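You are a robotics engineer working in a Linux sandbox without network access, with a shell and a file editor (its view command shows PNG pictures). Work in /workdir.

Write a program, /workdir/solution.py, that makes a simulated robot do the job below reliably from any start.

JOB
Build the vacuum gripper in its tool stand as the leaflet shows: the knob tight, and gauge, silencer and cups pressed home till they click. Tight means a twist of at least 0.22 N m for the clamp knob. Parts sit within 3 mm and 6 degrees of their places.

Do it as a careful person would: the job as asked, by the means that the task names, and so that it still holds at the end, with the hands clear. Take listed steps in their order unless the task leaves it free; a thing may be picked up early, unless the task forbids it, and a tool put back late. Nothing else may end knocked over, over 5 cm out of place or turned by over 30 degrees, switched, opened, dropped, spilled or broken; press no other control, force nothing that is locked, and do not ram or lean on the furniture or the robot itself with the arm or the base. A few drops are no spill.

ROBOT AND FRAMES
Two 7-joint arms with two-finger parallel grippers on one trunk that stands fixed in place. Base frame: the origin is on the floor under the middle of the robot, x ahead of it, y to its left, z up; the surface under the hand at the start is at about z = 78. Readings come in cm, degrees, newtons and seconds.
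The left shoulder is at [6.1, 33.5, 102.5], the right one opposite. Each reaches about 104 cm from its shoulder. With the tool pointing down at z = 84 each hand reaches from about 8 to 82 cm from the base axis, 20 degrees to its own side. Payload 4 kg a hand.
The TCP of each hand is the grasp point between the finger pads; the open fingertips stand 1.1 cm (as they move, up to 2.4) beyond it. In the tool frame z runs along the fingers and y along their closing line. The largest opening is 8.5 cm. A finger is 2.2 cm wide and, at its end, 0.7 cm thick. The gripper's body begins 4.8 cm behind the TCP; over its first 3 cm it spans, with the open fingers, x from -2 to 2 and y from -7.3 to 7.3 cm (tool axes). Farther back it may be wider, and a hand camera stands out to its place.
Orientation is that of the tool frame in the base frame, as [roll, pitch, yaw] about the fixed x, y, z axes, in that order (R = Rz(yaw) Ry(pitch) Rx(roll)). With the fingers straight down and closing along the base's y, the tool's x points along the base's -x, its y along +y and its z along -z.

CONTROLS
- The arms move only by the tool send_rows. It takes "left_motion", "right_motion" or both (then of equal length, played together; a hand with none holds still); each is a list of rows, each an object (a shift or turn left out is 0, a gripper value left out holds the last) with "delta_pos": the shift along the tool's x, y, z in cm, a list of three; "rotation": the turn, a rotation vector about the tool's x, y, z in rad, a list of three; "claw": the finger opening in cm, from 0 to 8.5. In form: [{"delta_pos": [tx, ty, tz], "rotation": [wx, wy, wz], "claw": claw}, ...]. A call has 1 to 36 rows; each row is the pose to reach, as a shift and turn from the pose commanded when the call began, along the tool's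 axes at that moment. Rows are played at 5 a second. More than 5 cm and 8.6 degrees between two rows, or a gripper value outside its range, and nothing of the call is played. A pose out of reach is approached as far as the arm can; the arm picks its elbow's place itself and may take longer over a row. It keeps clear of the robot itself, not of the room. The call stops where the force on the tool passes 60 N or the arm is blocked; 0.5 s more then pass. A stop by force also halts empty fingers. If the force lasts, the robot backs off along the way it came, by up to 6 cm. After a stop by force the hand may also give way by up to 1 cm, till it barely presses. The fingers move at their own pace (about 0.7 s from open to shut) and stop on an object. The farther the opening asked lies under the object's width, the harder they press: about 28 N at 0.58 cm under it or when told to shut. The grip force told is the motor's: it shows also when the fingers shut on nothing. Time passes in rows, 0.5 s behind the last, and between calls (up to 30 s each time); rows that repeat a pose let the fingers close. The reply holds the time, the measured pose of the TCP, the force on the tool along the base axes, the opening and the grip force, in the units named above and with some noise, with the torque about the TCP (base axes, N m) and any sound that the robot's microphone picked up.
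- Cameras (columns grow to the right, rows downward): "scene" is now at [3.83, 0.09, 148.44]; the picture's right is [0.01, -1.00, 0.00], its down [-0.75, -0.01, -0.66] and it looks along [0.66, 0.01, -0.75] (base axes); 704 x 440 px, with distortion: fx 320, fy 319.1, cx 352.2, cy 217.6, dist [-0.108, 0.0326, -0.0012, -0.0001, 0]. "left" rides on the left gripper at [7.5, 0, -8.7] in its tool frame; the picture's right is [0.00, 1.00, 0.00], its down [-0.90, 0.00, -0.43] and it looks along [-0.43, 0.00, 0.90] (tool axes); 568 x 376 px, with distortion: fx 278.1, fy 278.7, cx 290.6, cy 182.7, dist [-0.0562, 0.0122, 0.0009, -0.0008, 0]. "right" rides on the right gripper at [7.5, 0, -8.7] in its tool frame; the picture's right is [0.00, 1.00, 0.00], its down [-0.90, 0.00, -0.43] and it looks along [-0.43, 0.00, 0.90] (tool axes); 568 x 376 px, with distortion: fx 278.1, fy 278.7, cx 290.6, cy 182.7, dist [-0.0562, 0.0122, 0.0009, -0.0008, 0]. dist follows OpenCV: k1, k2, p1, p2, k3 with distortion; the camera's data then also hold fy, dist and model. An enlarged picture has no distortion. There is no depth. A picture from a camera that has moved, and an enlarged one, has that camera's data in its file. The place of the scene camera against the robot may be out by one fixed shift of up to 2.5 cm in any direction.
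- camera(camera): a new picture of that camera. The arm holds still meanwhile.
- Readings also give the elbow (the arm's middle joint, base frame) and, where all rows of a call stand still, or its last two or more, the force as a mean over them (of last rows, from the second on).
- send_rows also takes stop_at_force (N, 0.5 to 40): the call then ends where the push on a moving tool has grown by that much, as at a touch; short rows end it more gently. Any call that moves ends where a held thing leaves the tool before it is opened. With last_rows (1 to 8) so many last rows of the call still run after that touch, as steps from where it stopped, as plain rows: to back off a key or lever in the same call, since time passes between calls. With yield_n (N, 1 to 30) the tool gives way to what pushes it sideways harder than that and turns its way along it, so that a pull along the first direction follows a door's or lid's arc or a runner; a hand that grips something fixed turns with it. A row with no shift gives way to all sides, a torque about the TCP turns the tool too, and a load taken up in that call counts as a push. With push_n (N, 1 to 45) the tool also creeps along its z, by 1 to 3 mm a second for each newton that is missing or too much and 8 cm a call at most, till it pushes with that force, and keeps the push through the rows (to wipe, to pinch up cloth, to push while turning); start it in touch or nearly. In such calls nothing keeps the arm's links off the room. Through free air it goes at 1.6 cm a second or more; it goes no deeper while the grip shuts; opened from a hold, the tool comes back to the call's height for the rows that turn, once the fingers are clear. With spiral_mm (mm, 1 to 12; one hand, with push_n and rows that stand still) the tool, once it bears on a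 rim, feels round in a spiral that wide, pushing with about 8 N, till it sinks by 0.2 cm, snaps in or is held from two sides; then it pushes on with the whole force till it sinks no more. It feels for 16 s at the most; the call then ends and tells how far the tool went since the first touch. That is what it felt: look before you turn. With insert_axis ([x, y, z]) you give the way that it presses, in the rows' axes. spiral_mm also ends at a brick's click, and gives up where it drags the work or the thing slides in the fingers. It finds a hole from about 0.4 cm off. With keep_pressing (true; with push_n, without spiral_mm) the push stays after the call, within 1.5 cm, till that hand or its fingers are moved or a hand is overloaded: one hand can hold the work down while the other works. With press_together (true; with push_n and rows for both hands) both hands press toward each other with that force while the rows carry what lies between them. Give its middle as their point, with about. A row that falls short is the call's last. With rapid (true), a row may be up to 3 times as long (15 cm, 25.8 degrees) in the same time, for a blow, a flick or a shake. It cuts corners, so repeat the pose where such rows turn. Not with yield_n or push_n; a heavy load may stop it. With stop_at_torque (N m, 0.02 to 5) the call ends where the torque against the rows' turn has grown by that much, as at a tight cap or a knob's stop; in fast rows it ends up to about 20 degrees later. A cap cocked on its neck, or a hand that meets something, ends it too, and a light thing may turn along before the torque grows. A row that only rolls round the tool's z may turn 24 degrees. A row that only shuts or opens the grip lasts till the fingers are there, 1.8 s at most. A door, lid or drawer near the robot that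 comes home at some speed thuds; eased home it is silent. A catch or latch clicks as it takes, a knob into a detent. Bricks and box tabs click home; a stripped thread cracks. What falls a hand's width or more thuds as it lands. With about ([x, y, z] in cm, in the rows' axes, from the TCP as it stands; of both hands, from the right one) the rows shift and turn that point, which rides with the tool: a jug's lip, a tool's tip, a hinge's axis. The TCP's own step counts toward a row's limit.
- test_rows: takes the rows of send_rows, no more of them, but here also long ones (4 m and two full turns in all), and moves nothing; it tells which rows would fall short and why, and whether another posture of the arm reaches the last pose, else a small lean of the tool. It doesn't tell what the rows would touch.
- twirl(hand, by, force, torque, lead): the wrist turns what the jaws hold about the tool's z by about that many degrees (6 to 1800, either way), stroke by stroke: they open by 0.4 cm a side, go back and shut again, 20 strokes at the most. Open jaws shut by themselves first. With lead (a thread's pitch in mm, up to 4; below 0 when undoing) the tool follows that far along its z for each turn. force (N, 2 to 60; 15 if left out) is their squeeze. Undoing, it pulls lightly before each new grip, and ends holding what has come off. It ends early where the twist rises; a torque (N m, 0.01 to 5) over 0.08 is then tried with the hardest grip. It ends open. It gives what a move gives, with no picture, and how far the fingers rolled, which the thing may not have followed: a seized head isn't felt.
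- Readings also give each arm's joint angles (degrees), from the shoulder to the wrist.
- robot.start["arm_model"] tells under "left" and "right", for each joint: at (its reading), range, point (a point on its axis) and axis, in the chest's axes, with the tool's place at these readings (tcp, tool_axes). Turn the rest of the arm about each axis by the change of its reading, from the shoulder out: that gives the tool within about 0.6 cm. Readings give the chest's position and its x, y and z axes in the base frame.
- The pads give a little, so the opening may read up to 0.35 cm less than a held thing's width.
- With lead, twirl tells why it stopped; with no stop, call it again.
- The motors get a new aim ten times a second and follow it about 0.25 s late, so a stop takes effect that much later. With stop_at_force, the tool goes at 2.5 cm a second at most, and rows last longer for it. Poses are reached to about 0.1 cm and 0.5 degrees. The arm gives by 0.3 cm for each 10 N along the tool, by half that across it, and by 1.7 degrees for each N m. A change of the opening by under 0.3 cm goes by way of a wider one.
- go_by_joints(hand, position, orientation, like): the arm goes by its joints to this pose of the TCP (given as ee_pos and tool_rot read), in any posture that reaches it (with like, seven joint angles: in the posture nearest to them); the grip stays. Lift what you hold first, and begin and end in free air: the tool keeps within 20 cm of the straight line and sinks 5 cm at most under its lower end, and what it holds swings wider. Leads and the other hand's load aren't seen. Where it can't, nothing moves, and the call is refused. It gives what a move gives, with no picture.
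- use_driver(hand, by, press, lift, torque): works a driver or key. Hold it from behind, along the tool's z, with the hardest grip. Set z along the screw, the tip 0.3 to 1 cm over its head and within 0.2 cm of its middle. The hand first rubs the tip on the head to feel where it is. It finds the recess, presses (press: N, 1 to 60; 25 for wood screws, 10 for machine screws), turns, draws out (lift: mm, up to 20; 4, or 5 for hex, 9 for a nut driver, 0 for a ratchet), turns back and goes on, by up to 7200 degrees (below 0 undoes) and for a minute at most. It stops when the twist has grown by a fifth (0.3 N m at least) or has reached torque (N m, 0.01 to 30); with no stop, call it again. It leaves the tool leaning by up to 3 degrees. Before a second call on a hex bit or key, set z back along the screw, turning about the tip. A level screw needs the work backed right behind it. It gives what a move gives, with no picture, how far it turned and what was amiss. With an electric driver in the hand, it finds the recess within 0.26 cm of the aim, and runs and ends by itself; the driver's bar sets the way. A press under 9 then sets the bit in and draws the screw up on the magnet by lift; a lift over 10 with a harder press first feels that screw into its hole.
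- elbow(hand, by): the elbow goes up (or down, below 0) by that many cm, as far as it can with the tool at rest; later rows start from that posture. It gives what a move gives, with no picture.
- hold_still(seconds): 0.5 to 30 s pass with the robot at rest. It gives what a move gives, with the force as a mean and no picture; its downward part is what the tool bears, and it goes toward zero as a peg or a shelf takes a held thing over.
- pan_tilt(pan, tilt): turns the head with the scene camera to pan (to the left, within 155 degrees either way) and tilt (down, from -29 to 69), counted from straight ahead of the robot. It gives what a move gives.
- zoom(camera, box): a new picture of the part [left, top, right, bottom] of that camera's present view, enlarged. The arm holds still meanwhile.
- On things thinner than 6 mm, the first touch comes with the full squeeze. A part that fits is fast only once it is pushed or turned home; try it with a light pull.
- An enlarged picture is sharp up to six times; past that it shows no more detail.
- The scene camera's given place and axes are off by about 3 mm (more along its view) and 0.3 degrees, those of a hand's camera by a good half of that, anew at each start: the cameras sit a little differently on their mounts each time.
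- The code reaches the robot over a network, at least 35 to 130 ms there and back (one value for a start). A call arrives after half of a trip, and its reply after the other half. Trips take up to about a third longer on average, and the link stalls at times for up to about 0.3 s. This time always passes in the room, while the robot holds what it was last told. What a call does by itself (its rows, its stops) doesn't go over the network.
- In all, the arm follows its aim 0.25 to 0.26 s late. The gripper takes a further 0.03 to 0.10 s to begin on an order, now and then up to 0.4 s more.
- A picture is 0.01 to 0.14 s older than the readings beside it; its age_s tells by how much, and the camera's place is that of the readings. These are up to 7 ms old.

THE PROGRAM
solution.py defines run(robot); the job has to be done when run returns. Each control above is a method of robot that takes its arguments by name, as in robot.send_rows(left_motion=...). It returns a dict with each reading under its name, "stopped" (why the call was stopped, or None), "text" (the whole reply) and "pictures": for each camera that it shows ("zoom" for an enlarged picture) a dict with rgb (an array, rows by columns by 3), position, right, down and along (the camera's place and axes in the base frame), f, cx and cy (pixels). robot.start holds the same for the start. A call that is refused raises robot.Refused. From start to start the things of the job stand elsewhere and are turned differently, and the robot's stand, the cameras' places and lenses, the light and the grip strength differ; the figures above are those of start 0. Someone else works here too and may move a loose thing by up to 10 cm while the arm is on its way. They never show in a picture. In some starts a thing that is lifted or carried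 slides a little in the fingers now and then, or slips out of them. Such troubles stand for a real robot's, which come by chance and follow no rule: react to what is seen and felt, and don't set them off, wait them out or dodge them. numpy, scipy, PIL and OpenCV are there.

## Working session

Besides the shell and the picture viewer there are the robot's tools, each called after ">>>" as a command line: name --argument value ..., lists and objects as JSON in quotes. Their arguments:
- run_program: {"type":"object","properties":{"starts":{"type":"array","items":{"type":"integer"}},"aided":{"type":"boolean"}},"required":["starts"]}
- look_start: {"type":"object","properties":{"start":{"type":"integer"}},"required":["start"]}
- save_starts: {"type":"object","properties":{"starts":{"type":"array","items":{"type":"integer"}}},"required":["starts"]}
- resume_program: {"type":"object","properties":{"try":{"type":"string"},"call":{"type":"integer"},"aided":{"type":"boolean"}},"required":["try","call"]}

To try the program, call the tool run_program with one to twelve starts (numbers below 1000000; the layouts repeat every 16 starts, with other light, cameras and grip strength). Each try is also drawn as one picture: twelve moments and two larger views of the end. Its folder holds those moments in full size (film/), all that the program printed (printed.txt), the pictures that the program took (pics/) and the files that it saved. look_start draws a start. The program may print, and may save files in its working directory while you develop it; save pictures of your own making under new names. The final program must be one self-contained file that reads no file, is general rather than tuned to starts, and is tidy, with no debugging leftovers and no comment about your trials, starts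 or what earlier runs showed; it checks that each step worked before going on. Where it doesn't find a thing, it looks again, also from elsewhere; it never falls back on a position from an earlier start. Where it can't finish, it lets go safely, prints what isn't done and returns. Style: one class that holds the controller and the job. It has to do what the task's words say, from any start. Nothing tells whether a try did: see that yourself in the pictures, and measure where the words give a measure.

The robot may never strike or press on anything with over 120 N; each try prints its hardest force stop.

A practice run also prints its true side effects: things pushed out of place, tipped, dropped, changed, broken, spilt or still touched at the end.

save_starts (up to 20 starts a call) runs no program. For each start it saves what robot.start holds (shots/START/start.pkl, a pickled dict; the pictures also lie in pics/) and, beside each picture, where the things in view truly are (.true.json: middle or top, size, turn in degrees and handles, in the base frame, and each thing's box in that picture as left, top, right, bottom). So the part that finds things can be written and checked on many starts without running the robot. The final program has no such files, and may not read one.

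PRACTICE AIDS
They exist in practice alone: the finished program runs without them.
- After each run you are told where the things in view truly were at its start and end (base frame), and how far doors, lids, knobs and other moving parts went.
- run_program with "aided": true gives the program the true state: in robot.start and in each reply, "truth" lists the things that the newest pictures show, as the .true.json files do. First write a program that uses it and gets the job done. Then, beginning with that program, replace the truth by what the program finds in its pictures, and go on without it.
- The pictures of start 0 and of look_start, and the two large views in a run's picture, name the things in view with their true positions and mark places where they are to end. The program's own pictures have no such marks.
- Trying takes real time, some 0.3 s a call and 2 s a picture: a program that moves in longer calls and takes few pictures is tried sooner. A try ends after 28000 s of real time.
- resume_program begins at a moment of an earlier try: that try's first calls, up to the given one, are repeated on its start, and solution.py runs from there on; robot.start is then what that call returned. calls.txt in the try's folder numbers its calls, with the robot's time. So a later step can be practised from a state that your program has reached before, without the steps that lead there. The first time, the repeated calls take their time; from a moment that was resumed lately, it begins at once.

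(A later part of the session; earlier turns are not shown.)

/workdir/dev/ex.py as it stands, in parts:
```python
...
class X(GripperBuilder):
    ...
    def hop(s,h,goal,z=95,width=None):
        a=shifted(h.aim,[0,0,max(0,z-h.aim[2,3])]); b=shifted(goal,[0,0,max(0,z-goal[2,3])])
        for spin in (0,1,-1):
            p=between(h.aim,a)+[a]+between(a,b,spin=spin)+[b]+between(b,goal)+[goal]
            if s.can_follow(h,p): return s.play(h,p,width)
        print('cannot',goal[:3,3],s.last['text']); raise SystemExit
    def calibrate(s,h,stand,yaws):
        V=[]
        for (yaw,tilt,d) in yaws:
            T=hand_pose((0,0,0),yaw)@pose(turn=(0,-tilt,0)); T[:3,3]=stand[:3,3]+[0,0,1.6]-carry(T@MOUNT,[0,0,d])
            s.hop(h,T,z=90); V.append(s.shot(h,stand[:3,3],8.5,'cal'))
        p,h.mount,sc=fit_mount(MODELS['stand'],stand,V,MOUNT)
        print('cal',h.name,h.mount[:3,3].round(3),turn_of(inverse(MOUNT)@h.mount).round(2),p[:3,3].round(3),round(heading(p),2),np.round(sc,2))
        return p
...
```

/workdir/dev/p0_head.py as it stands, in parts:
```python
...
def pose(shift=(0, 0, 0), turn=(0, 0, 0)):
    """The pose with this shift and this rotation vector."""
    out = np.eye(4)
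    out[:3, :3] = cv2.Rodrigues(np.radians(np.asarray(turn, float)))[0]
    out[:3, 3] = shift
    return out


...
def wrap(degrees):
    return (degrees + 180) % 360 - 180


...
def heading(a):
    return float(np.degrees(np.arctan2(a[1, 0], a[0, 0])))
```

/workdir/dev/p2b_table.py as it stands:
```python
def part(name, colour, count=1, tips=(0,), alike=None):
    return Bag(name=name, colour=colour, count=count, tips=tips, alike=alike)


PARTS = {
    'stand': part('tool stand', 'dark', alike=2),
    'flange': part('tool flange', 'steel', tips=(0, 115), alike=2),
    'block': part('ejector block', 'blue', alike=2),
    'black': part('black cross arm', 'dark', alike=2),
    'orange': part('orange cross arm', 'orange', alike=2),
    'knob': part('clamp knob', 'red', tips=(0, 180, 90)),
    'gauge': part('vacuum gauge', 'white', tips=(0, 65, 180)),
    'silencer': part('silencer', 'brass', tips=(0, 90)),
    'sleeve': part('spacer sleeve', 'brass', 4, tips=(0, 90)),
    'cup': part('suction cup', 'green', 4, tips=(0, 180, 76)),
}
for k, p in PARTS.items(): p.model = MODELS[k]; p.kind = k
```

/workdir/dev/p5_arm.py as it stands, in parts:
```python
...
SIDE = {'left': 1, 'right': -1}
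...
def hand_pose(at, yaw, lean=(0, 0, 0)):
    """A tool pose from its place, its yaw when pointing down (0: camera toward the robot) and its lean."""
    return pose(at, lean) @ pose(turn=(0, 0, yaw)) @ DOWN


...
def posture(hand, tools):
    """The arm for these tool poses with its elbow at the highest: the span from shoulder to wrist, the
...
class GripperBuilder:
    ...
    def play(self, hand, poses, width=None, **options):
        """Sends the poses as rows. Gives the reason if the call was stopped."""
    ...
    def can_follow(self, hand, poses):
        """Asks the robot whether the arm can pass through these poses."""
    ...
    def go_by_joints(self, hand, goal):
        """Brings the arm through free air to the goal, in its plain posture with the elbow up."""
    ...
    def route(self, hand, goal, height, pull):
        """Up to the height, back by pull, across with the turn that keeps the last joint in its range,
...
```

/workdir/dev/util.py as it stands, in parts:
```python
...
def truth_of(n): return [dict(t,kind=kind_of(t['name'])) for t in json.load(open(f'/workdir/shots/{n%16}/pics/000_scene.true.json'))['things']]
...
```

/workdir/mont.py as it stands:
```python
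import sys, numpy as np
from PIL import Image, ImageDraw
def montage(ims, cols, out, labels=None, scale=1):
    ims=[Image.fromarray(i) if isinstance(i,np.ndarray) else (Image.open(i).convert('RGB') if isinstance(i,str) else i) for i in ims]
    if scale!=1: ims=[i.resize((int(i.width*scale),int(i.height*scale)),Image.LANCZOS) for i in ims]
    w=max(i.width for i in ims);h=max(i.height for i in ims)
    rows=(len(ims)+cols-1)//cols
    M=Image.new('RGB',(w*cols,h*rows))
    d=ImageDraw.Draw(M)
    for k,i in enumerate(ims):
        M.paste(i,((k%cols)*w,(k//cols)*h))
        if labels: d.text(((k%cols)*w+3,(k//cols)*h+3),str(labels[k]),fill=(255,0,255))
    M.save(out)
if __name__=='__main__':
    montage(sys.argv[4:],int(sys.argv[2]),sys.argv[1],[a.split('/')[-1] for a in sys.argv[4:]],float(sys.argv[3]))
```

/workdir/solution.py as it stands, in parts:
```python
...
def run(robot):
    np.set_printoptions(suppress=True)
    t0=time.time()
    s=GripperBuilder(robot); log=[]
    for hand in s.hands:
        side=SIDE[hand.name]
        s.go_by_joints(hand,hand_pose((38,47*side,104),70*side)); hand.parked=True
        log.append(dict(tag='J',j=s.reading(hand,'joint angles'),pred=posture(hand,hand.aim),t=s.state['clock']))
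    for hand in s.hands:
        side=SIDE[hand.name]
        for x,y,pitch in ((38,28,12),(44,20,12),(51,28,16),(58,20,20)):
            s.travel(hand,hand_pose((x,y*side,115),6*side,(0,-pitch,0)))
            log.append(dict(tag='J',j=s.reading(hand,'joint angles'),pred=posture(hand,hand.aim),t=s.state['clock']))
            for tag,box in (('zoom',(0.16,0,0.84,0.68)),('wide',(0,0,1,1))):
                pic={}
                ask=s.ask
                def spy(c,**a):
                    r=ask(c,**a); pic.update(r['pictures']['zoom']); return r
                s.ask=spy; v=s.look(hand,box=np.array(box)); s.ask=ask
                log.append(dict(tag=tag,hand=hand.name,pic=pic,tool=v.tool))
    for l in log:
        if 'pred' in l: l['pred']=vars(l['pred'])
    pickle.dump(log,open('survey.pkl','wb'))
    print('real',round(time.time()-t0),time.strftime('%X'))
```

```bash
cd /workdir/dev; cat t8.py t9.py t10.py; echo ------; cat ex.py e7.py; ls ../runs; head -c 1800 ../shots/0/pics/000_scene.true.json
```

```text
from util import *
import time
g=load_src('p0_head','p1_shapes','p2_parts','p3_fit','p4_stereo','p4b_find'); globals().update(g)
def prep(run):
    V=survey_views(g,run); out={}
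    for h,vs in V.items():
        tab=np.median(vs[0].image[:150].reshape(-1,3),0)
        for v in vs: v.balance=np.float32(TABLE_COLOUR*tab[1]/tab); v.free=free_pixels(v)
        f=f'/tmp/relief_{os.path.basename(run)}_{h}.npy'
        if not os.path.exists(f):
            t=time.time(); P=np.vstack([relief(vs[i],[vs[j] for j in o],78) for i,o in ((0,(1,2)),(1,(0,2)),(2,(1,3)),(3,(1,2)))]); np.save(f,P); print('relief',time.time()-t,len(P))
        out[h]=(vs,np.load(f))
    return out
def topview(P,k=9):
    im=np.full((75*k,120*k,3),30,np.uint8)
    for p in P[np.argsort(P[:,2])]:
        h=p[2]-78
        c=(70,70,70) if h<0.25 else (40,90,200) if h<0.7 else (0,255,0) if h<1.6 else (255,255,0) if h<5 else (255,120,0) if h<12 else (255,0,255)
        cv2.circle(im,(int((60-p[1])*k),int((105-p[0])*k)),0 if h<0.7 else 1,c,-1)
    return im
if __name__=='__main__':
    montage([topview(np.vstack([p for _,p in prep(r).values()])) for r in (RUNS[0],RUNS[-1])],1,'/tmp/m.png')
from t8 import *
import t8
g=load_src('p0_head','p1_shapes','p2_parts','p2b_table','p3_fit','p4_stereo','p4b_find'); globals().update(g)
def cands(run,show=True):
    n=int(run.split('start')[1]); T=truth_of(n); out=[]; tt=[0,0,0]; TT={}
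    for h,(vs,P) in prep(run).items():
        P=P[(P[:,2]>78.7)&(P[:,2]<85)&(P[:,0]<95)&(abs(P[:,1])<60)]
        t=time.time(); chart=chart_of(vs,P,78); tt[0]+=time.time()-t
        for k,p in PARTS.items():
            for tip in p.tips:
                t=time.time()
                if tip in (0,180): yaws=[0] if not p.alike else range(0,360 if k=='stand' else 180,3 if k!='flange' else 10)
                else: yaws=range(0,360,12)
                pr=proposals(chart,p,resting(p.model,(0,tip,0)),yaws); tt[1]+=time.time()-t; TT[k,tip]=round(TT.get((k,tip),0)+time.time()-t,1); t=time.time()
                for m,P0 in pr[:p.count+2]:
                    Q,sc=fit(p.model,P0,vs,[.5,.5,.2,1,1,3] if tip in(0,180) else [.5,.5,.5,8,8,8],reach=0.3); cs=colour_share(p.model,Q,vs)
                    c=carry(Q,p.model.middle); d,tr=min(((np.linalg.norm(c[:2]-x['centre'][:2]),x) for x in T),key=lambda a:a[0])
                    good=tr['kind']==k and d<0.8 and abs(tr['tilt']-tip)<20
                    out.append(dict(n=n,h=h,k=k,tip=tip,m=m,sc=sc,cs=cs,c=c,good=good,near=tr['kind'] if d<3 else '',d=d,dz=Q[2,3]-tr['foot_top_z'][0],dyaw=wrap(heading(Q)-tr['yaw']),id=id(tr),Q=Q))
                tt[2]+=time.time()-t
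    miss=[(t['kind'],t['centre']) for t in T if not any(o['good'] and o['id']==id(t) for o in out)]
    print(n,np.round(tt,1),'missed',miss,TT if n==45 else "",flush=True)
    return out
if __name__=='__main__':
    from multiprocessing import Pool
    cv2.setNumThreads(1)
    with Pool(2) as p: O=sum(p.map(cands,RUNS,1),[])
    pickle.dump(O,open('/tmp/cands.pkl','wb'))
import pickle,numpy as np
O=pickle.load(open('/tmp/cands.pkl','rb'))
for k,tip in sorted({(o['k'],o['tip']) for o in O}):
    G={}
    for o in O:
        if o['k']==k and o['tip']==tip and o['good']:
            key=(o['n'],o['id'])
            if key not in G or o['sc']>G[key]['sc']: G[key]=o
    G=list(G.values())
    s=f'{k} {tip}: '
    if G: s+=f"n{len(G)} "+' '.join(f"{f} {np.percentile([o[f] for o in G],[0,50]).round(2)}" for f in ('m','sc','cs'))+f" d {max(o['d'] for o in G):.2f} dz {np.percentile([o['dz'] for o in G],[0,100]).round(2)}"
    B=sorted([o for o in O if o['k']==k and o['tip']==tip and not o['good'] and not o['near']],key=lambda o:-o['sc']*min(o['cs']+.4,1))[:3]
    N=sorted([o for o in O if o['k']==k and o['tip']==tip and not o['good'] and o['near']],key=lambda o:-o['sc']*min(o['cs']+.4,1))[:3]
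    print(s); print('      far:',[f"{o['m']:.2f}/{o['sc']:.2f}/{o['cs']:.2f}@{o['n']}" for o in B],'near:',[f"{o['near']} {o['m']:.2f}/{o['sc']:.2f}/{o['cs']:.2f}" for o in N])
------

import pickle, time
class X(GripperBuilder):
    n=0
    def ask(s,control,**a):
        r=super().ask(control,**a); X.n+=1
        s.last=r
        return r
    def show(s,h,t):
        r=s.state; extra={k:v for k,v in r.items() if not k.startswith(('left_','right_','chest','head','text','pictures','clock','truth','stopped','left joints','right joints')) }
        print(f'[{X.n}] {t}: t={r["clock"]}',s.reading(h,'ee_pos'),s.reading(h,'tool_rot'),'F',s.reading(h,'contact_force'),'M',s.reading(h,'moment'),'w',s.reading(h,'width'),s.reading(h,'gripper_force'),r['stopped'] or '',extra or '')
    def shot(s,h,at,rad,tag):
        v=s.look(h,at,rad); s.log.append(dict(tag=tag,image=v.image.astype(np.uint8),pose=v.pose,tool=v.tool,f=v.f,centre=v.centre,w=float(s.reading(h,'width')),hand=h.name)); return v
    def hop(s,h,goal,z=95,width=None):
        a=shifted(h.aim,[0,0,max(0,z-h.aim[2,3])]); b=shifted(goal,[0,0,max(0,z-goal[2,3])])
        for spin in (0,1,-1):
            p=between(h.aim,a)+[a]+between(a,b,spin=spin)+[b]+between(b,goal)+[goal]
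            if s.can_follow(h,p): return s.play(h,p,width)
        print('cannot',goal[:3,3],s.last['text']); raise SystemExit
    def calibrate(s,h,stand,yaws):
        V=[]
        for (yaw,tilt,d) in yaws:
            T=hand_pose((0,0,0),yaw)@pose(turn=(0,-tilt,0)); T[:3,3]=stand[:3,3]+[0,0,1.6]-carry(T@MOUNT,[0,0,d])
            s.hop(h,T,z=90); V.append(s.shot(h,stand[:3,3],8.5,'cal'))
        p,h.mount,sc=fit_mount(MODELS['stand'],stand,V,MOUNT)
        print('cal',h.name,h.mount[:3,3].round(3),turn_of(inverse(MOUNT)@h.mount).round(2),p[:3,3].round(3),round(heading(p),2),np.round(sc,2))
        return p
def fmt(p): return f'{p[:3,3].round(3)} yaw {heading(p):.2f} lean {p[:2,2].round(4)*57.3}'
def truth(robot):
    T={}
    for t in robot.start['truth']:
        k=t['name'].split()[-1] if 'arm' not in t['name'] else t['name'].split()[0]
        T.setdefault(k,[]).append(pose((*t['centre'][:2],t['foot_top_z'][0]),(0,0,t['yaw'])))
    return T
WID={'flange':.8,'block':3.4,'black':2.2,'orange':2.2,'knob':3.4,'gauge':3.2,'silencer':1.8,'sleeve':1.8,'cup':3.3}
def pick(s,h,k,P,yaw,x,low):
    m=MODELS[k]; tip=fingertip(WID[k]); rnd=k in('knob','gauge','silencer','sleeve','cup')
    G=lambda P: hand_pose(carry(P,[x,0,low+tip]),yaw if rnd else heading(P)+yaw)
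    s.hop(h,shifted(G(P),[0,0,6+(2 if k=='flange' else 0)]),width=WID[k]+(1.2 if k!='flange' else 2))
    v=s.shot(h,carry(P,m.middle),m.radius+0.7,k+'_pre')
    P,sc=fit(m,P,[v],[1,1,.3,.1,.1,1e-3 if rnd else 5]); print(k,'seen',fmt(P),round(sc,2))
    g=G(P)
    s.move(h,shifted(g,[0,0,2.5])); s.move(h,g,0.5,stop_at_force=6); s.show(h,'down')
    s.set_fingers(h,0); s.show(h,'shut')
    rel=inverse(s.tool(h))@P
    s.move(h,shifted(g,[0,0,3]),1.0); s.show(h,'lift')
    return rel
def inhand(s,h,k,rel,tag):
    m=MODELS[k]; rnd=k in('knob','gauge','silencer','sleeve','cup')
    v=s.shot(h,carry(s.tool(h)@rel,m.middle),m.radius+0.5,k+tag)
    q,sc=fit(m,v.tool@rel,[v],[.3,.3,.3,3,3,1e-3 if rnd else 5]); r2=inverse(v.tool)@q
    print(k,'in hand',fmt(DOWN@rel),'->',fmt(DOWN@r2),round(sc,2)); return r2
def insert(s,h,k,rel,goal,start,force=8):
    T=goal@inverse(rel)
    s.hop(h,shifted(T,[0,0,start+1.5])); rel=inhand(s,h,k,rel,'_hover'); T=goal@inverse(rel)
    s.move(h,shifted(T,[0,0,start+0.3]),1); print('  err',(s.tool(h)[:3,3]-T[:3,3]).round(2))
    st=s.move(h,shifted(T,[0,0,-0.5]),0.3,stop_at_force=force); s.show(h,'insert'); print('  err',(s.tool(h)[:3,3]-T[:3,3]).round(2))
    if s.tool(h)[2,3]-T[2,3]>0.2 and k in ('flange','block','black','orange','sleeve'):
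        s.play(h,[h.aim]*3,push_n=12,spiral_mm=3); s.show(h,'spiral'); print('  err',(s.tool(h)[:3,3]-T[:3,3]).round(2))
    return T
def release(s,h,k,goal):
    m=MODELS[k]; rnd=k in('knob','gauge','silencer','sleeve','cup')
    s.move(h,s.tool(h)); s.set_fingers(h,WID[k]+1); s.move(h,shifted(h.aim,[0,0,7]),1.5); s.show(h,'released')
    v=s.shot(h,carry(goal,m.middle),m.radius+0.7,k+'_post')
    P,sc=fit(m,goal,[v],[1,1,.3,1,1,1e-3 if rnd else 5],blockers=s.built); print(k,'placed',fmt(inverse(goal)@P),round(sc,2)); s.built.append((m,P))
    pickle.dump(dict(log=s.log,built=[p for _,p in s.built],mounts={n:x.mount for n,x in s.hands.items()}),open('state.pkl','wb'))
    return P
def insert(s,h,k,rel,goal,start,force=8,tol=0.3):
    T=goal@inverse(rel)
    s.hop(h,shifted(T,[0,0,start+1.5]),z=95); rel=inhand(s,h,k,rel,'_hover'); T=goal@inverse(rel)
    s.move(h,shifted(T,[0,0,start+0.3]),1); print('  err',(s.tool(h)[:3,3]-T[:3,3]).round(2))
    for i in range(4):
        T2=T.copy(); 
        if i: T2[:2,3]=h.aim[:2,3]
        st=s.move(h,shifted(T2,[0,0,-0.5]),0.3,stop_at_force=force); s.show(h,'insert'); print('  err',(s.tool(h)[:3,3]-T[:3,3]).round(2))
        if s.tool(h)[2,3]-T[2,3]<tol: break
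        s.play(h,[h.aim]*4,push_n=8); s.show(h,'push'); print('  err',(s.tool(h)[:3,3]-T[:3,3]).round(2))
        if s.tool(h)[2,3]-T[2,3]<tol: break
        s.play(h,[h.aim]*3,push_n=10,spiral_mm=3); s.show(h,'spiral'); print('  err',(s.tool(h)[:3,3]-T[:3,3]).round(2))
        if s.tool(h)[2,3]-T[2,3]<tol: break
    return T,rel
def creep(s,h,T,fmax,step=0.1):
    for i in range(25):
        s.play(h,[shifted(h.aim,[0,0,-step])]*3); s.show(h,'  creep'); print('     dz',(s.tool(h)[2,3]-T[2,3]).round(2))
        if s.reading(h,'contact_force')[2]>fmax: break
def run(robot):
    np.set_printoptions(suppress=True)
    s=X(robot); s.log=[]; T=truth(robot); L,R=s.hands['left'],s.hands['right']
    s.hop(L,hand_pose((40,35,108),20))
    stand=s.calibrate(R,T['stand'][0],[(0,15,28),(-60,0,19),(-150,0,19),(-240,0,19),(-240,-15,30)])
    s.hop(R,hand_pose((40,-35,108),-40))
    stand=s.calibrate(L,T['stand'][0],[(0,15,28),(60,0,19),(150,0,19),(240,0,19),(240,-15,30)])
    stand[2,3]=78
    s.built=[(MODELS['stand'],stand)]
    def near(goal,P):
        return goal@pose(turn=(0,0,180 if abs(wrap(heading(goal)-heading(P)))>90 else 0))
    def lev(P,z,like):
        if abs(wrap(heading(P)-heading(like)))>90: P=P@pose(turn=(0,0,180))
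        return pose((*P[:2,3],z),(0,0,heading(P)))
    def yawfor(P,goal):
        ok=lambda a: 20<a%360<290
        return next(y for y in (180,0) if ok(heading(P)+y) and ok(heading(goal)+y))
    g0=stand@pose((0,0,0.8)); P=T['flange'][0]; goal=near(g0,P)
    rel=pick(s,L,'flange',P,yawfor(P,goal),0,2.8); insert(s,L,'flange',rel,goal,0.8); F=lev(release(s,L,'flange',goal),78.8,g0)
    P=T['block'][0]; goal=F@pose((0,0,1.4))
    rel=pick(s,L,'block',P,yawfor(P,goal),0,0.5); insert(s,L,'block',rel,goal,5.4); B=lev(release(s,L,'block',goal),80.2,goal)
    g0=B@pose((0,0,2.4),(0,0,45)); P=T['black'][0]; goal=near(g0,P)
    rel=pick(s,L,'black',P,yawfor(P,goal),0,0.15); insert(s,L,'black',rel,goal,3.0); K=lev(release(s,L,'black',goal),82.6,g0)
    g0=K@pose((0,0,0),(0,0,90)); P=T['orange'][0]; goal=near(g0,P)
    rel=pick(s,L,'orange',P,yawfor(P,goal),-2.9,0.25); insert(s,L,'orange',rel,goal,3.0); O=lev(release(s,L,'orange',goal),82.6,g0)
    s.hop(L,hand_pose((40,35,108),20))
    def save(): pickle.dump(dict(log=s.log,built=[p for _,p in s.built],mounts={n:x.mount for n,x in s.hands.items()}),open('state.pkl','wb'))
    print('KNOB')
    P=T['knob'][0]; rel=pick(s,R,'knob',P,-90,0,0.6)
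    goal=pose((*F[:2,3],84.0))@pose(turn=(0,0,heading(P)))
    Tt,rel=insert(s,R,'knob',rel,goal,1.6,force=5,tol=3)
    s.shot(R,goal[:3,3],3,'k0')
    for i in range(5):
        r=s.ask('twirl',hand='right',by=720,force=15,torque=0.35,lead=1.25); s.show(R,'twirl'); print(r['text'][:600])
        v=s.shot(R,goal[:3,3],3,'k1'); P,sc=fit(MODELS['knob'],v.tool@rel,[v],[.1,.1,.5,1,1,1e-3]); print(fmt(P),sc)
        if r['stopped']: break
    s.resync(R); s.set_fingers(R,4.6); s.move(R,shifted(R.aim,[0,0,7])); save()
    for k,x,low in (('gauge',-5.6,2.7),('silencer',5.6,2.0)):
        print(k.upper())
        P=T[k][0]; rel=pick(s,R,k,P,-90,0,low)
        goal=pose(carry(B,[x,0,1.4]),(0,0,heading(P)))
        Tt,rel=insert(s,R,k,rel,goal,1.0,force=3,tol=0.8); creep(s,R,Tt,25)
        s.move(R,s.tool(R))
        for i in range(3): s.play(R,[shifted(R.aim,[0,0,0.1])]*3); s.show(R,'  pull')
        s.move(R,shifted(R.aim,[0,0,-0.3])); release(s,R,k,goal)
    sites=[carry(A,[x,0,1.4]) for A in (K,O) for x in (-7.2,7.2)]; sites.sort(key=lambda p:p[0])
    for i,P in enumerate(sorted(T['sleeve'],key=lambda p:p[0,3])[:2]):
        print('SLEEVE'); rel=pick(s,R,'sleeve',P,-90,0,0.4); goal=pose(sites[i],(0,0,heading(P)))
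        insert(s,R,'sleeve',rel,goal,2.8); release(s,R,'sleeve',goal)
    cups=[pose((*t['centre'][:2],t['foot_top_z'][0])) for t in robot.start['truth'] if 'cup' in t['name'] and t['tilt']<2]
    for i,P in enumerate(sorted(cups,key=lambda p:p[0,3])[:2]):
        print('CUP'); rel=pick(s,R,'cup',P,-90,0,0.8); goal=pose(sites[i]+[0,0,1.8],(0,0,heading(P)))
        Tt,rel=insert(s,R,'cup',rel,goal,1.0,force=3,tol=0.8); creep(s,R,Tt,25)
        s.move(R,s.tool(R))
        for i in range(3): s.play(R,[shifted(R.aim,[0,0,0.1])]*3); s.show(R,'  pull')
        s.move(R,shifted(R.aim,[0,0,-0.3])); release(s,R,'cup',goal)
002_start0
003_start0
004_start6
005_start6
006_start10
007_start8
008_start8
009_start1
010_start1
011_start25
011_start31
012_start32
012_start33
012_start34
012_start35
012_start36
012_start37
012_start38
012_start39
012_start42
012_start44
012_start45
{"time_s": 0.0, "things": [{"name": "tool stand", "centre": [67.0, -2.2, 78.8], "size": [17.0, 11.0, 1.6], "yaw": -86.0, "tilt": 0, "foot_top_z": [78.0, 79.6], "box": [332, 201, 391, 234]}, {"name": "tool flange", "centre": [77.9, 8.4, 81.4], "size": [5.6, 5.6, 6.8], "yaw": -88.0, "tilt": 0, "foot_top_z": [78.0, 84.8], "box": [318, 176, 336, 197]}, {"name": "ejector block", "centre": [58.8, 31.1, 79.9], "size": [14.4, 3.4, 3.1], "yaw": -90.0, "tilt": 0, "foot_top_z": [78.4, 81.5], "box": [215, 228, 270, 243]}, {"name": "black cross arm", "centre": [55.5, 10.1, 80.1], "size": [17.0, 2.2, 4.2], "yaw": -4.0, "tilt": 0, "foot_top_z": [78.0, 82.2], "box": [307, 219, 325, 276]}, {"name": "orange cross arm", "centre": [66.6, 26.5, 80.5], "size": [17.0, 2.2, 4.2], "yaw": -90.0, "tilt": 0, "foot_top_z": [78.4, 82.6], "box": [235, 208, 293, 221]}, {"name": "spacer sleeve", "centre": [73.5, -15.1, 78.9], "size": [1.8, 1.7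, 1.8], "yaw": 43.0, "tilt": 0, "foot_top_z": [78.0, 79.8], "box": [399, 197, 405, 205]}, {"name": "spacer sleeve", "centre": [64.6, -23.1, 79.3], "size": [1.8, 1.7, 1.8], "yaw": -20.0, "tilt": 0, "foot_top_z": [78.4, 80.2], "box": [429, 218, 436, 226]}, {"name": "spacer sleeve", "centre": [56.3, -33.6, 79.3], "size": [1.8, 1.7, 1.8], "yaw": -44.0, "tilt": 0, "foot_top_z": [78.4, 80.2], "box": [470, 240, 478, 249]}, {"name": "spacer sleeve", "centre": [60.3, -39.1, 79.3], "size": [1.8, 1.7, 1.8], "yaw": -24.0, "tilt": 0, "foot_top_z": [78.4, 80.2], "box": [485, 229, 493, 238]}, {"name": "clamp knob", "centre": [79.0, -9.3, 78.9], "size": [3.4, 3.2, 1.9], "yaw": 74.0, "tilt": 0, "foot_top_z": [78.0, 79.9], "box": [376, 183, 388, 193]}, {"name": "vacuum gauge", "centre": [67.9, -41.8, 80.4], "size": [3.2, 3.2, 4.0], "yaw": -14.0, "tilt": 0, "foot_top_z": [78.4, 82.3
```

View /workdir/start0/pics/000_scene.png

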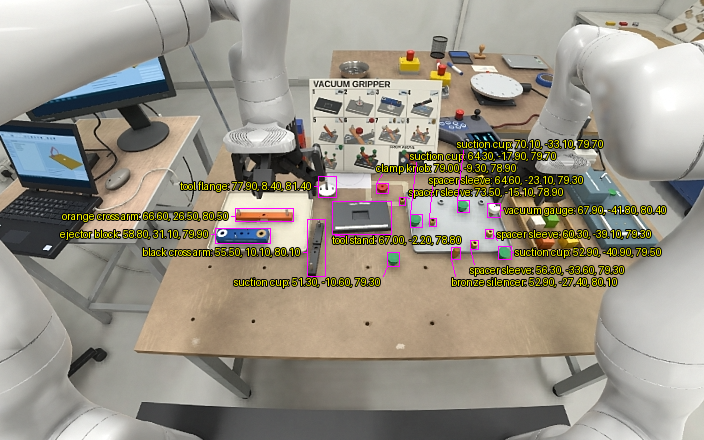

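```bash
cd /workdir/dev; python3 - <<'E'
from util import *
for n in (14,1):
    print(n)
    for t in truth_of(n): print('  ',t['kind'],t['centre'],t['yaw'],t['tilt'],t['foot_top_z'])
E
sed -e "s/L,R=s.hands\['left'\],s.hands\['right'\]/L,R=s.hands/; s/{n:x.mount for n,x in s.hands.items()}/{x.name:x.mount for x in s.hands}/g" -i e7.py ex.py; grep -n "hands" e7.py ex.py
```

```text
14
   stand [59.0, 10.9, 78.8] 46.0 0 [78.0, 79.6]
   flange [47.4, 29.3, 81.8] -157.0 0 [78.4, 85.2]
   block [46.8, 44.8, 79.9] -83.0 0 [78.4, 81.5]
   black [71.9, 19.2, 80.1] -87.0 0 [78.0, 82.2]
   orange [60.3, 38.9, 80.5] 98.0 0 [78.4, 82.6]
   sleeve [42.4, -9.0, 78.9] 167.0 0 [78.0, 79.8]
   sleeve [43.1, 1.4, 78.9] -110.0 0 [78.0, 79.8]
   sleeve [64.9, -23.8, 79.3] -20.0 0 [78.4, 80.2]
   sleeve [60.2, -7.3, 79.3] 175.0 0 [78.4, 80.2]
   knob [50.3, -4.1, 79.3] -105.0 0 [78.4, 80.3]
   gauge [53.1, -18.6, 80.4] 2.0 0 [78.4, 82.3]
   silencer [55.7, -8.1, 80.5] 106.0 0 [78.4, 82.5]
   cup [58.4, -2.9, 79.7] 96.0 0 [78.4, 81.1]
   cup [41.7, 6.5, 79.3] -163.0 0 [78.0, 80.7]
   cup [64.7, -17.9, 79.7] -57.0 0 [78.4, 81.1]
   cup [53.1, -26.3, 79.7] 37.0 0 [78.4, 81.1]
1
   stand [56.6, -2.3, 78.8] -94.0 0 [78.0, 79.6]
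   flange [68.8, 9.2, 81.4] -174.0 0 [78.0, 84.8]
   block [47.6, 22.7, 79.9] -79.0 0 [78.4, 81.5]
   black [44.3, 11.1, 80.1] 179.0 0 [78.0, 82.2]
   orange [59.9, 23.5, 80.5] 134.0 0 [78.4, 82.6]
   sleeve [66.2, -1.6, 78.9] 42.0 0 [78.0, 79.8]
   sleeve [74.1, -13.0, 78.9] 124.0 0 [78.0, 79.8]
   sleeve [47.9, -30.9, 79.3] -60.0 0 [78.4, 80.2]
   sleeve [45.3, -41.7, 79.3] -151.0 0 [78.4, 80.2]
   knob [41.3, -12.9, 78.9] -74.0 0 [78.0, 79.9]
   gauge [63.2, -31.8, 80.4] -24.0 0 [78.4, 82.3]
   silencer [67.2, -5.7, 80.1] -106.0 0 [78.0, 82.1]
   cup [46.8, 5.3, 79.3] -162.0 0 [78.0, 80.7]
   cup [57.5, -32.5, 79.7] -8.0 0 [78.4, 81.1]
   cup [65.9, -15.4, 79.5] -48.0 9 [77.8, 81.2]
   cup [48.7, -22.7, 79.7] -87.0 0 [78.4, 81.1]
e7.py:21:    s=X(robot); s.log=[]; T=truth(robot); L,R=s.hands
e7.py:45:    def save(): pickle.dump(dict(log=s.log,built=[p for _,p in s.built],mounts={x.name:x.mount for x in s.hands}),open('state.pkl','wb'))
ex.py:66:    pickle.dump(dict(log=s.log,built=[p for _,p in s.built],mounts={x.name:x.mount for x in s.hands}),open('state.pkl','wb'))
```

```bash
cd /workdir/dev; python3 - <<'E'
s=open('e7.py').read()
s=s.replace("""    s.hop(L,hand_pose((40,35,108),20))
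    stand=s.calibrate(R,""","""    for hand in s.hands:
        side=SIDE[hand.name]; s.go_by_joints(hand,hand_pose((38,47*side,104),70*side))
    stand=s.calibrate(R,""",1)
s=s.replace("""    s.hop(R,hand_pose((40,-35,108),-40))""","""    s.hop(R,hand_pose((38,-47,104),-170))""")
s=s.replace("""    s.hop(L,hand_pose((40,35,108),20))
    def save""","""    s.hop(L,hand_pose((38,47,104),150))
    def save""")
s=s.replace("[(0,15,28),(-60,0,19),(-150,0,19),(-240,0,19),(-240,-15,30)]","[(10,15,28),(-40,0,19),(-120,0,19),(-200,0,19),(-200,-15,30)]")
open('e7.py','w').write(s)
E
cat p0_head.py p1_shapes.py p2_parts.py p2b_table.py p3_fit.py p5_arm.py ex.py e7.py > ../solution.py; python3 -c "import ast;ast.parse(open('/workdir/solution.py').read())"
```

```text
(no output)
```

>>> run_program --starts '[14]' --aided true

```text
start 14: the program ran to its end; ended at 58 s after 44 calls; force stops 0; side effects: vg flange is still touched; picture: runs/013_start14/film.png
truly, at the start (base frame, cm): tool stand middle [59.0, 10.9, 78.8], turned 46.0 degrees; tool flange middle [47.4, 29.3, 81.8], turned -157.0 degrees; ejector block middle [46.8, 44.8, 79.9], turned -83.0 degrees; black cross arm middle [71.9, 19.2, 80.1], turned -87.0 degrees; orange cross arm middle [60.3, 38.9, 80.5], turned 98.0 degrees; spacer sleeve middle [42.4, -9.0, 78.9], turned 167.0 degrees; spacer sleeve middle [43.1, 1.4, 78.9], turned -110.0 degrees; spacer sleeve middle [64.9, -23.8, 79.3], turned -20.0 degrees; spacer sleeve middle [60.2, -7.3, 79.3], turned 175.0 degrees; clamp knob middle [50.3, -4.1, 79.3], turned -105.0 degrees; vacuum gauge middle [53.1, -18.6, 80.4], turned 2.0 degrees; bronze silencer middle [55.7, -8.1, 80.5], turned 106.0 degrees; suction cup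 middle [58.4, -2.9, 79.7], turned 96.0 degrees; suction cup middle [41.7, 6.5, 79.3], turned -163.0 degrees; suction cup middle [64.7, -17.9, 79.7], turned -57.0 degrees; suction cup middle [53.1, -26.3, 79.7], turned 37.0 degrees
truly, at the end (base frame, cm): tool stand middle [59.0, 10.9, 78.8], turned 46.0 degrees; tool flange middle [47.5, 29.4, 84.7], turned -157.0 degrees; ejector block middle [46.8, 44.8, 79.9], turned -83.0 degrees; black cross arm middle [71.9, 19.2, 80.1], turned -87.0 degrees; orange cross arm middle [60.3, 38.9, 80.5], turned 98.0 degrees; spacer sleeve middle [42.4, -9.0, 78.9], turned 167.0 degrees; spacer sleeve middle [43.1, 1.4, 78.9], turned -110.0 degrees; spacer sleeve middle [64.9, -23.8, 79.3], turned -20.0 degrees; spacer sleeve middle [60.2, -7.3, 79.3], turned 175.0 degrees; clamp knob middle [50.3, -4.1, 79.3], turned -105.0 degrees; vacuum gauge middle [53.1, -18.6, 80.4], turned 2.0 degrees; bronze silencer middle [55.7, -8.1, 80.5], turned 106.0 degrees; suction cup middle [58.4, -2.9, 79.7], turned 96.0 degrees; suction cup middle [41.7, 6.5, 79.3], turned -163.0 degrees; suction cup middle [64.7, -17.9, 79.7], turned -57.0 degrees; suction cup middle [53.1, -26.3, 79.7], turned 37.0 degrees
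cal right [ 7.683  0.011 -9.159] [ 0.26 -0.11 -0.06] [58.998 10.889 78.137] 45.75 [0.74 0.95 0.92 0.92 0.92]
cal left [ 7.567 -0.019 -9.119] [ 0.06  0.1  -0.09] [59.027 10.889 77.888] 45.51 [0.91 0.98 0.94 0.89 0.9 ]
flange seen [47.415 29.263 78.112] yaw -157.21 lean [0.      0.01146] 0.9
[39] down: t=55.0 [47.37 29.34 83.43] [ 180.    -0.1 -157.1] F [ 0.2 -0.4  0.4] M [ 0.02  0.   -0.02] w 2.84 0.1  
[40] shut: t=56.2 [47.39 29.3  83.44] [-179.9   -0.1 -157.1] F [1.  0.1 0.3] M [0.   0.01 0.  ] w 0.8 25.0  
[41] lift: t=57.6 [47.46 29.29 86.29] [ 180.    -0.1 -157.1] F [-0.8  0.  -1.5] M [ 0.01 -0.03  0.01] w 0.8 26.0  
cannot [59.00571381 10.91509168 86.42817895] left hand would fall short: row 16, 17, 18, 19, 20, 21, 22, 23, 24, 25, 26, 27, 28, 29, 30 (row 16: joint 6, 7 at its end (1 is at the shoulder); short by 0.6 cm and 162.0 degrees; another posture of the arm reaches the last pose)
```

```bash
cd /workdir/dev; python3 - <<'E'
s=open('ex.py').read()
a=s.index("    def hop("); b=s.index("    def calibrate")
s=s[:a]+'''    def hop(s,h,goal,z=95,width=None):
        p=sum(s.route(h,goal,max(z,h.aim[2,3],goal[2,3]),0),[])+[goal]
        if s.can_follow(h,p): return s.play(h,p,width)
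        print('cannot',goal[:3,3],s.last['text']); raise SystemExit
'''+s[b:]
open('ex.py','w').write(s)
s=open('e7.py').read()
s=s.replace("""        ok=lambda a: 20<a%360<290
        return next(y for y in (180,0) if ok(heading(P)+y) and ok(heading(goal)+y))""","""        return min((180,0),key=lambda y:max(abs(posture(L,hand_pose((*q[:2,3],85),heading(q)+y)).roll) for q in (P,goal)))""")
s=s.replace("""        return goal@pose(turn=(0,0,180 if abs(wrap(heading(goal)-heading(P)))>90 else 0))""","""        return goal@pose(turn=(0,0,180 if abs(wrap(heading(goal)-heading(P)))>90 else 0))""")
open('e7.py','w').write(s)
E
cat p0_head.py p1_shapes.py p2_parts.py p2b_table.py p3_fit.py p5_arm.py ex.py e7.py > ../solution.py; python3 -c "import ast;ast.parse(open('/workdir/solution.py').read())"
```

```text
(no output)
```

>>> run_program --starts '[14]' --aided true

```text
start 14: the program ran to its end; ended at 499 s after 188 calls; force stops 0; side effects: vg silencer is still touched; picture: runs/014_start14/film.png
truly, at the start (base frame, cm): tool stand middle [59.0, 10.9, 78.8], turned 46.0 degrees; tool flange middle [47.4, 29.3, 81.8], turned -157.0 degrees; ejector block middle [46.8, 44.8, 79.9], turned -83.0 degrees; black cross arm middle [71.9, 19.2, 80.1], turned -87.0 degrees; orange cross arm middle [60.3, 38.9, 80.5], turned 98.0 degrees; spacer sleeve middle [42.4, -9.0, 78.9], turned 167.0 degrees; spacer sleeve middle [43.1, 1.4, 78.9], turned -110.0 degrees; spacer sleeve middle [64.9, -23.8, 79.3], turned -20.0 degrees; spacer sleeve middle [60.2, -7.3, 79.3], turned 175.0 degrees; clamp knob middle [50.3, -4.1, 79.3], turned -105.0 degrees; vacuum gauge middle [53.1, -18.6, 80.4], turned 2.0 degrees; bronze silencer middle [55.7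, -8.1, 80.5], turned 106.0 degrees; suction cup middle [58.4, -2.9, 79.7], turned 96.0 degrees; suction cup middle [41.7, 6.5, 79.3], turned -163.0 degrees; suction cup middle [64.7, -17.9, 79.7], turned -57.0 degrees; suction cup middle [53.1, -26.3, 79.7], turned 37.0 degrees
truly, at the end (base frame, cm): tool stand middle [59.0, 10.9, 78.8], turned 46.0 degrees; tool flange middle [59.0, 10.9, 82.2], turned -135.0 degrees; ejector block middle [59.1, 10.9, 81.7], turned 45.0 degrees; black cross arm middle [72.1, 18.7, 80.1], turned -85.0 degrees; orange cross arm middle [59.0, 10.9, 84.7], turned -177.0 degrees; spacer sleeve middle [42.4, -9.0, 78.9], turned 167.0 degrees; spacer sleeve middle [43.1, 1.4, 78.9], turned -110.0 degrees; spacer sleeve middle [64.9, -23.8, 79.3], turned -20.0 degrees; spacer sleeve middle [60.2, -7.3, 79.3], turned 175.0 degrees; clamp knob middle [59.0, 10.9, 84.9], turned -142.0 degrees; vacuum gauge middle [55.1, 7.0, 83.6], turned 0.0 degrees; bronze silencer middle [55.7, -8.1, 83.5], turned 106.0 degrees; suction cup middle [58.4, -2.9, 79.7], turned 96.0 degrees; suction cup middle [41.7, 6.5, 79.3], turned -163.0 degrees; suction cup middle [64.7, -17.9, 79.7], turned -57.0 degrees; suction cup middle [53.1, -26.3, 79.7], turned 38.0 degrees
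] w 3.18 25.4  
     dz -0.06
[163]   creep: t=470.8 [54.96  6.82 86.43] [179.2  -0.2  90. ] F [-7.2 -6.6 20.1] M [-0.14  0.14  0.  ] w 3.18 25.3  
     dz -0.09
[164]   creep: t=471.9 [54.95  6.81 86.39] [179.2  -0.2  89.9] F [-6.9 -8.1 20.2] M [-0.14  0.12  0.02] w 3.18 26.3  
     dz -0.13
[165]   creep: t=473.1 [54.95  6.84 86.28] [179.2  -0.2  90. ] F [-7.  -6.9 20.4] M [-0.14  0.1   0.02] w 3.18 25.9  
     dz -0.24
[166]   creep: t=474.3 [54.94  6.9  86.02] [179.1  -0.3  90. ] F [-6.7 -6.  19.5] M [-0.09  0.01 -0.02] w 3.18 25.9  
     dz -0.5
[167]   creep: t=475.4 [54.94  6.9  85.98] [179.1  -0.2  89.9] F [-7.  -7.1 22.6] M [-0.16  0.11 -0.03] w 3.18 25.7  
     dz -0.54
[168]   creep: t=476.6 [54.92  6.87 85.92] [179.1  -0.3  90. ] F [-6.5 -6.2 19.7] M [-0.11  0.03  0.  ] w 3.18 26.0  
     dz -0.6
[169]   creep: t=477.8 [54.91  6.9  85.78] [179.   -0.3  90. ] F [-7.1 -4.8 20.3] M [-0.06  0.01 -0.01] w 3.16 26.0  
     dz -0.74
[170]   creep: t=478.9 [54.9   6.9  85.66] [179.   -0.3  90. ] F [-7.7 -5.1 20.5] M [-0.1   0.   -0.02] w 3.16 25.7  
     dz -0.86
[171]   creep: t=480.1 [54.89  6.89 85.63] [179.   -0.3  90. ] F [-6.9 -6.  19.9] M [-0.08 -0.02 -0.02] w 3.16 25.8  
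     dz -0.89
[173]   pull: t=482.2 [54.89  6.89 85.63] [179.1  -0.3  90. ] F [-0.5 -1.3  7.6] M [-0.05 -0.11 -0.01] w 3.16 25.7  
[174]   pull: t=483.4 [54.88  6.88 85.63] [179.   -0.3  90. ] F [ 0.7 -0.8  6.1] M [ 0.04 -0.13 -0.06] w 3.16 25.9  
[175]   pull: t=484.6 [54.9   6.86 85.64] [179.1  -0.3  90.1] F [-0.9  0.1  6. ] M [ 0.02 -0.14  0.02] w 3.16 25.5  
[179] released: t=489.6 [54.99  6.72 92.12] [179.5  -0.1  90. ] F [ 0.3 -0.2 -0.5] M [0.03 0.   0.  ] w 4.19 0.0  
gauge placed [-0.024  0.182  0.142] yaw 0.00 lean [ 0.07449 -0.28077] 0.97
SILENCER
silencer seen [55.719 -8.035 78.574] yaw 106.00 lean [ 0.      -0.00573] 0.92
[185] down: t=495.9 [55.78 -8.06 82.96] [-179.9    0.    90. ] F [ 1.1 -0.1  0.2] M [ 0.   -0.01  0.06] w 3.0 0.0  
[186] shut: t=496.9 [55.78 -8.06 82.96] [-179.9    0.    90. ] F [ 1.2 -0.8 -0.8] M [ 0.02  0.01 -0.02] w 1.72 25.5  
[187] lift: t=498.4 [55.7  -8.01 85.96] [-179.9    0.    90. ] F [ 0.1 -0.2 -0.7] M [-0.02  0.01  0.  ] w 1.72 25.9  
cannot [62.95234874 14.86572524 88.48647197] right hand would fall short: row 14, 15, 16 (row 14: joint 4 at its end (1 is at the shoulder); short by 1.8 cm and 3.0 degrees; no clear posture reaches the last pose from here; it does with the tool turned by [11.0, -11.0, 0.0] degrees about the base axes)
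```

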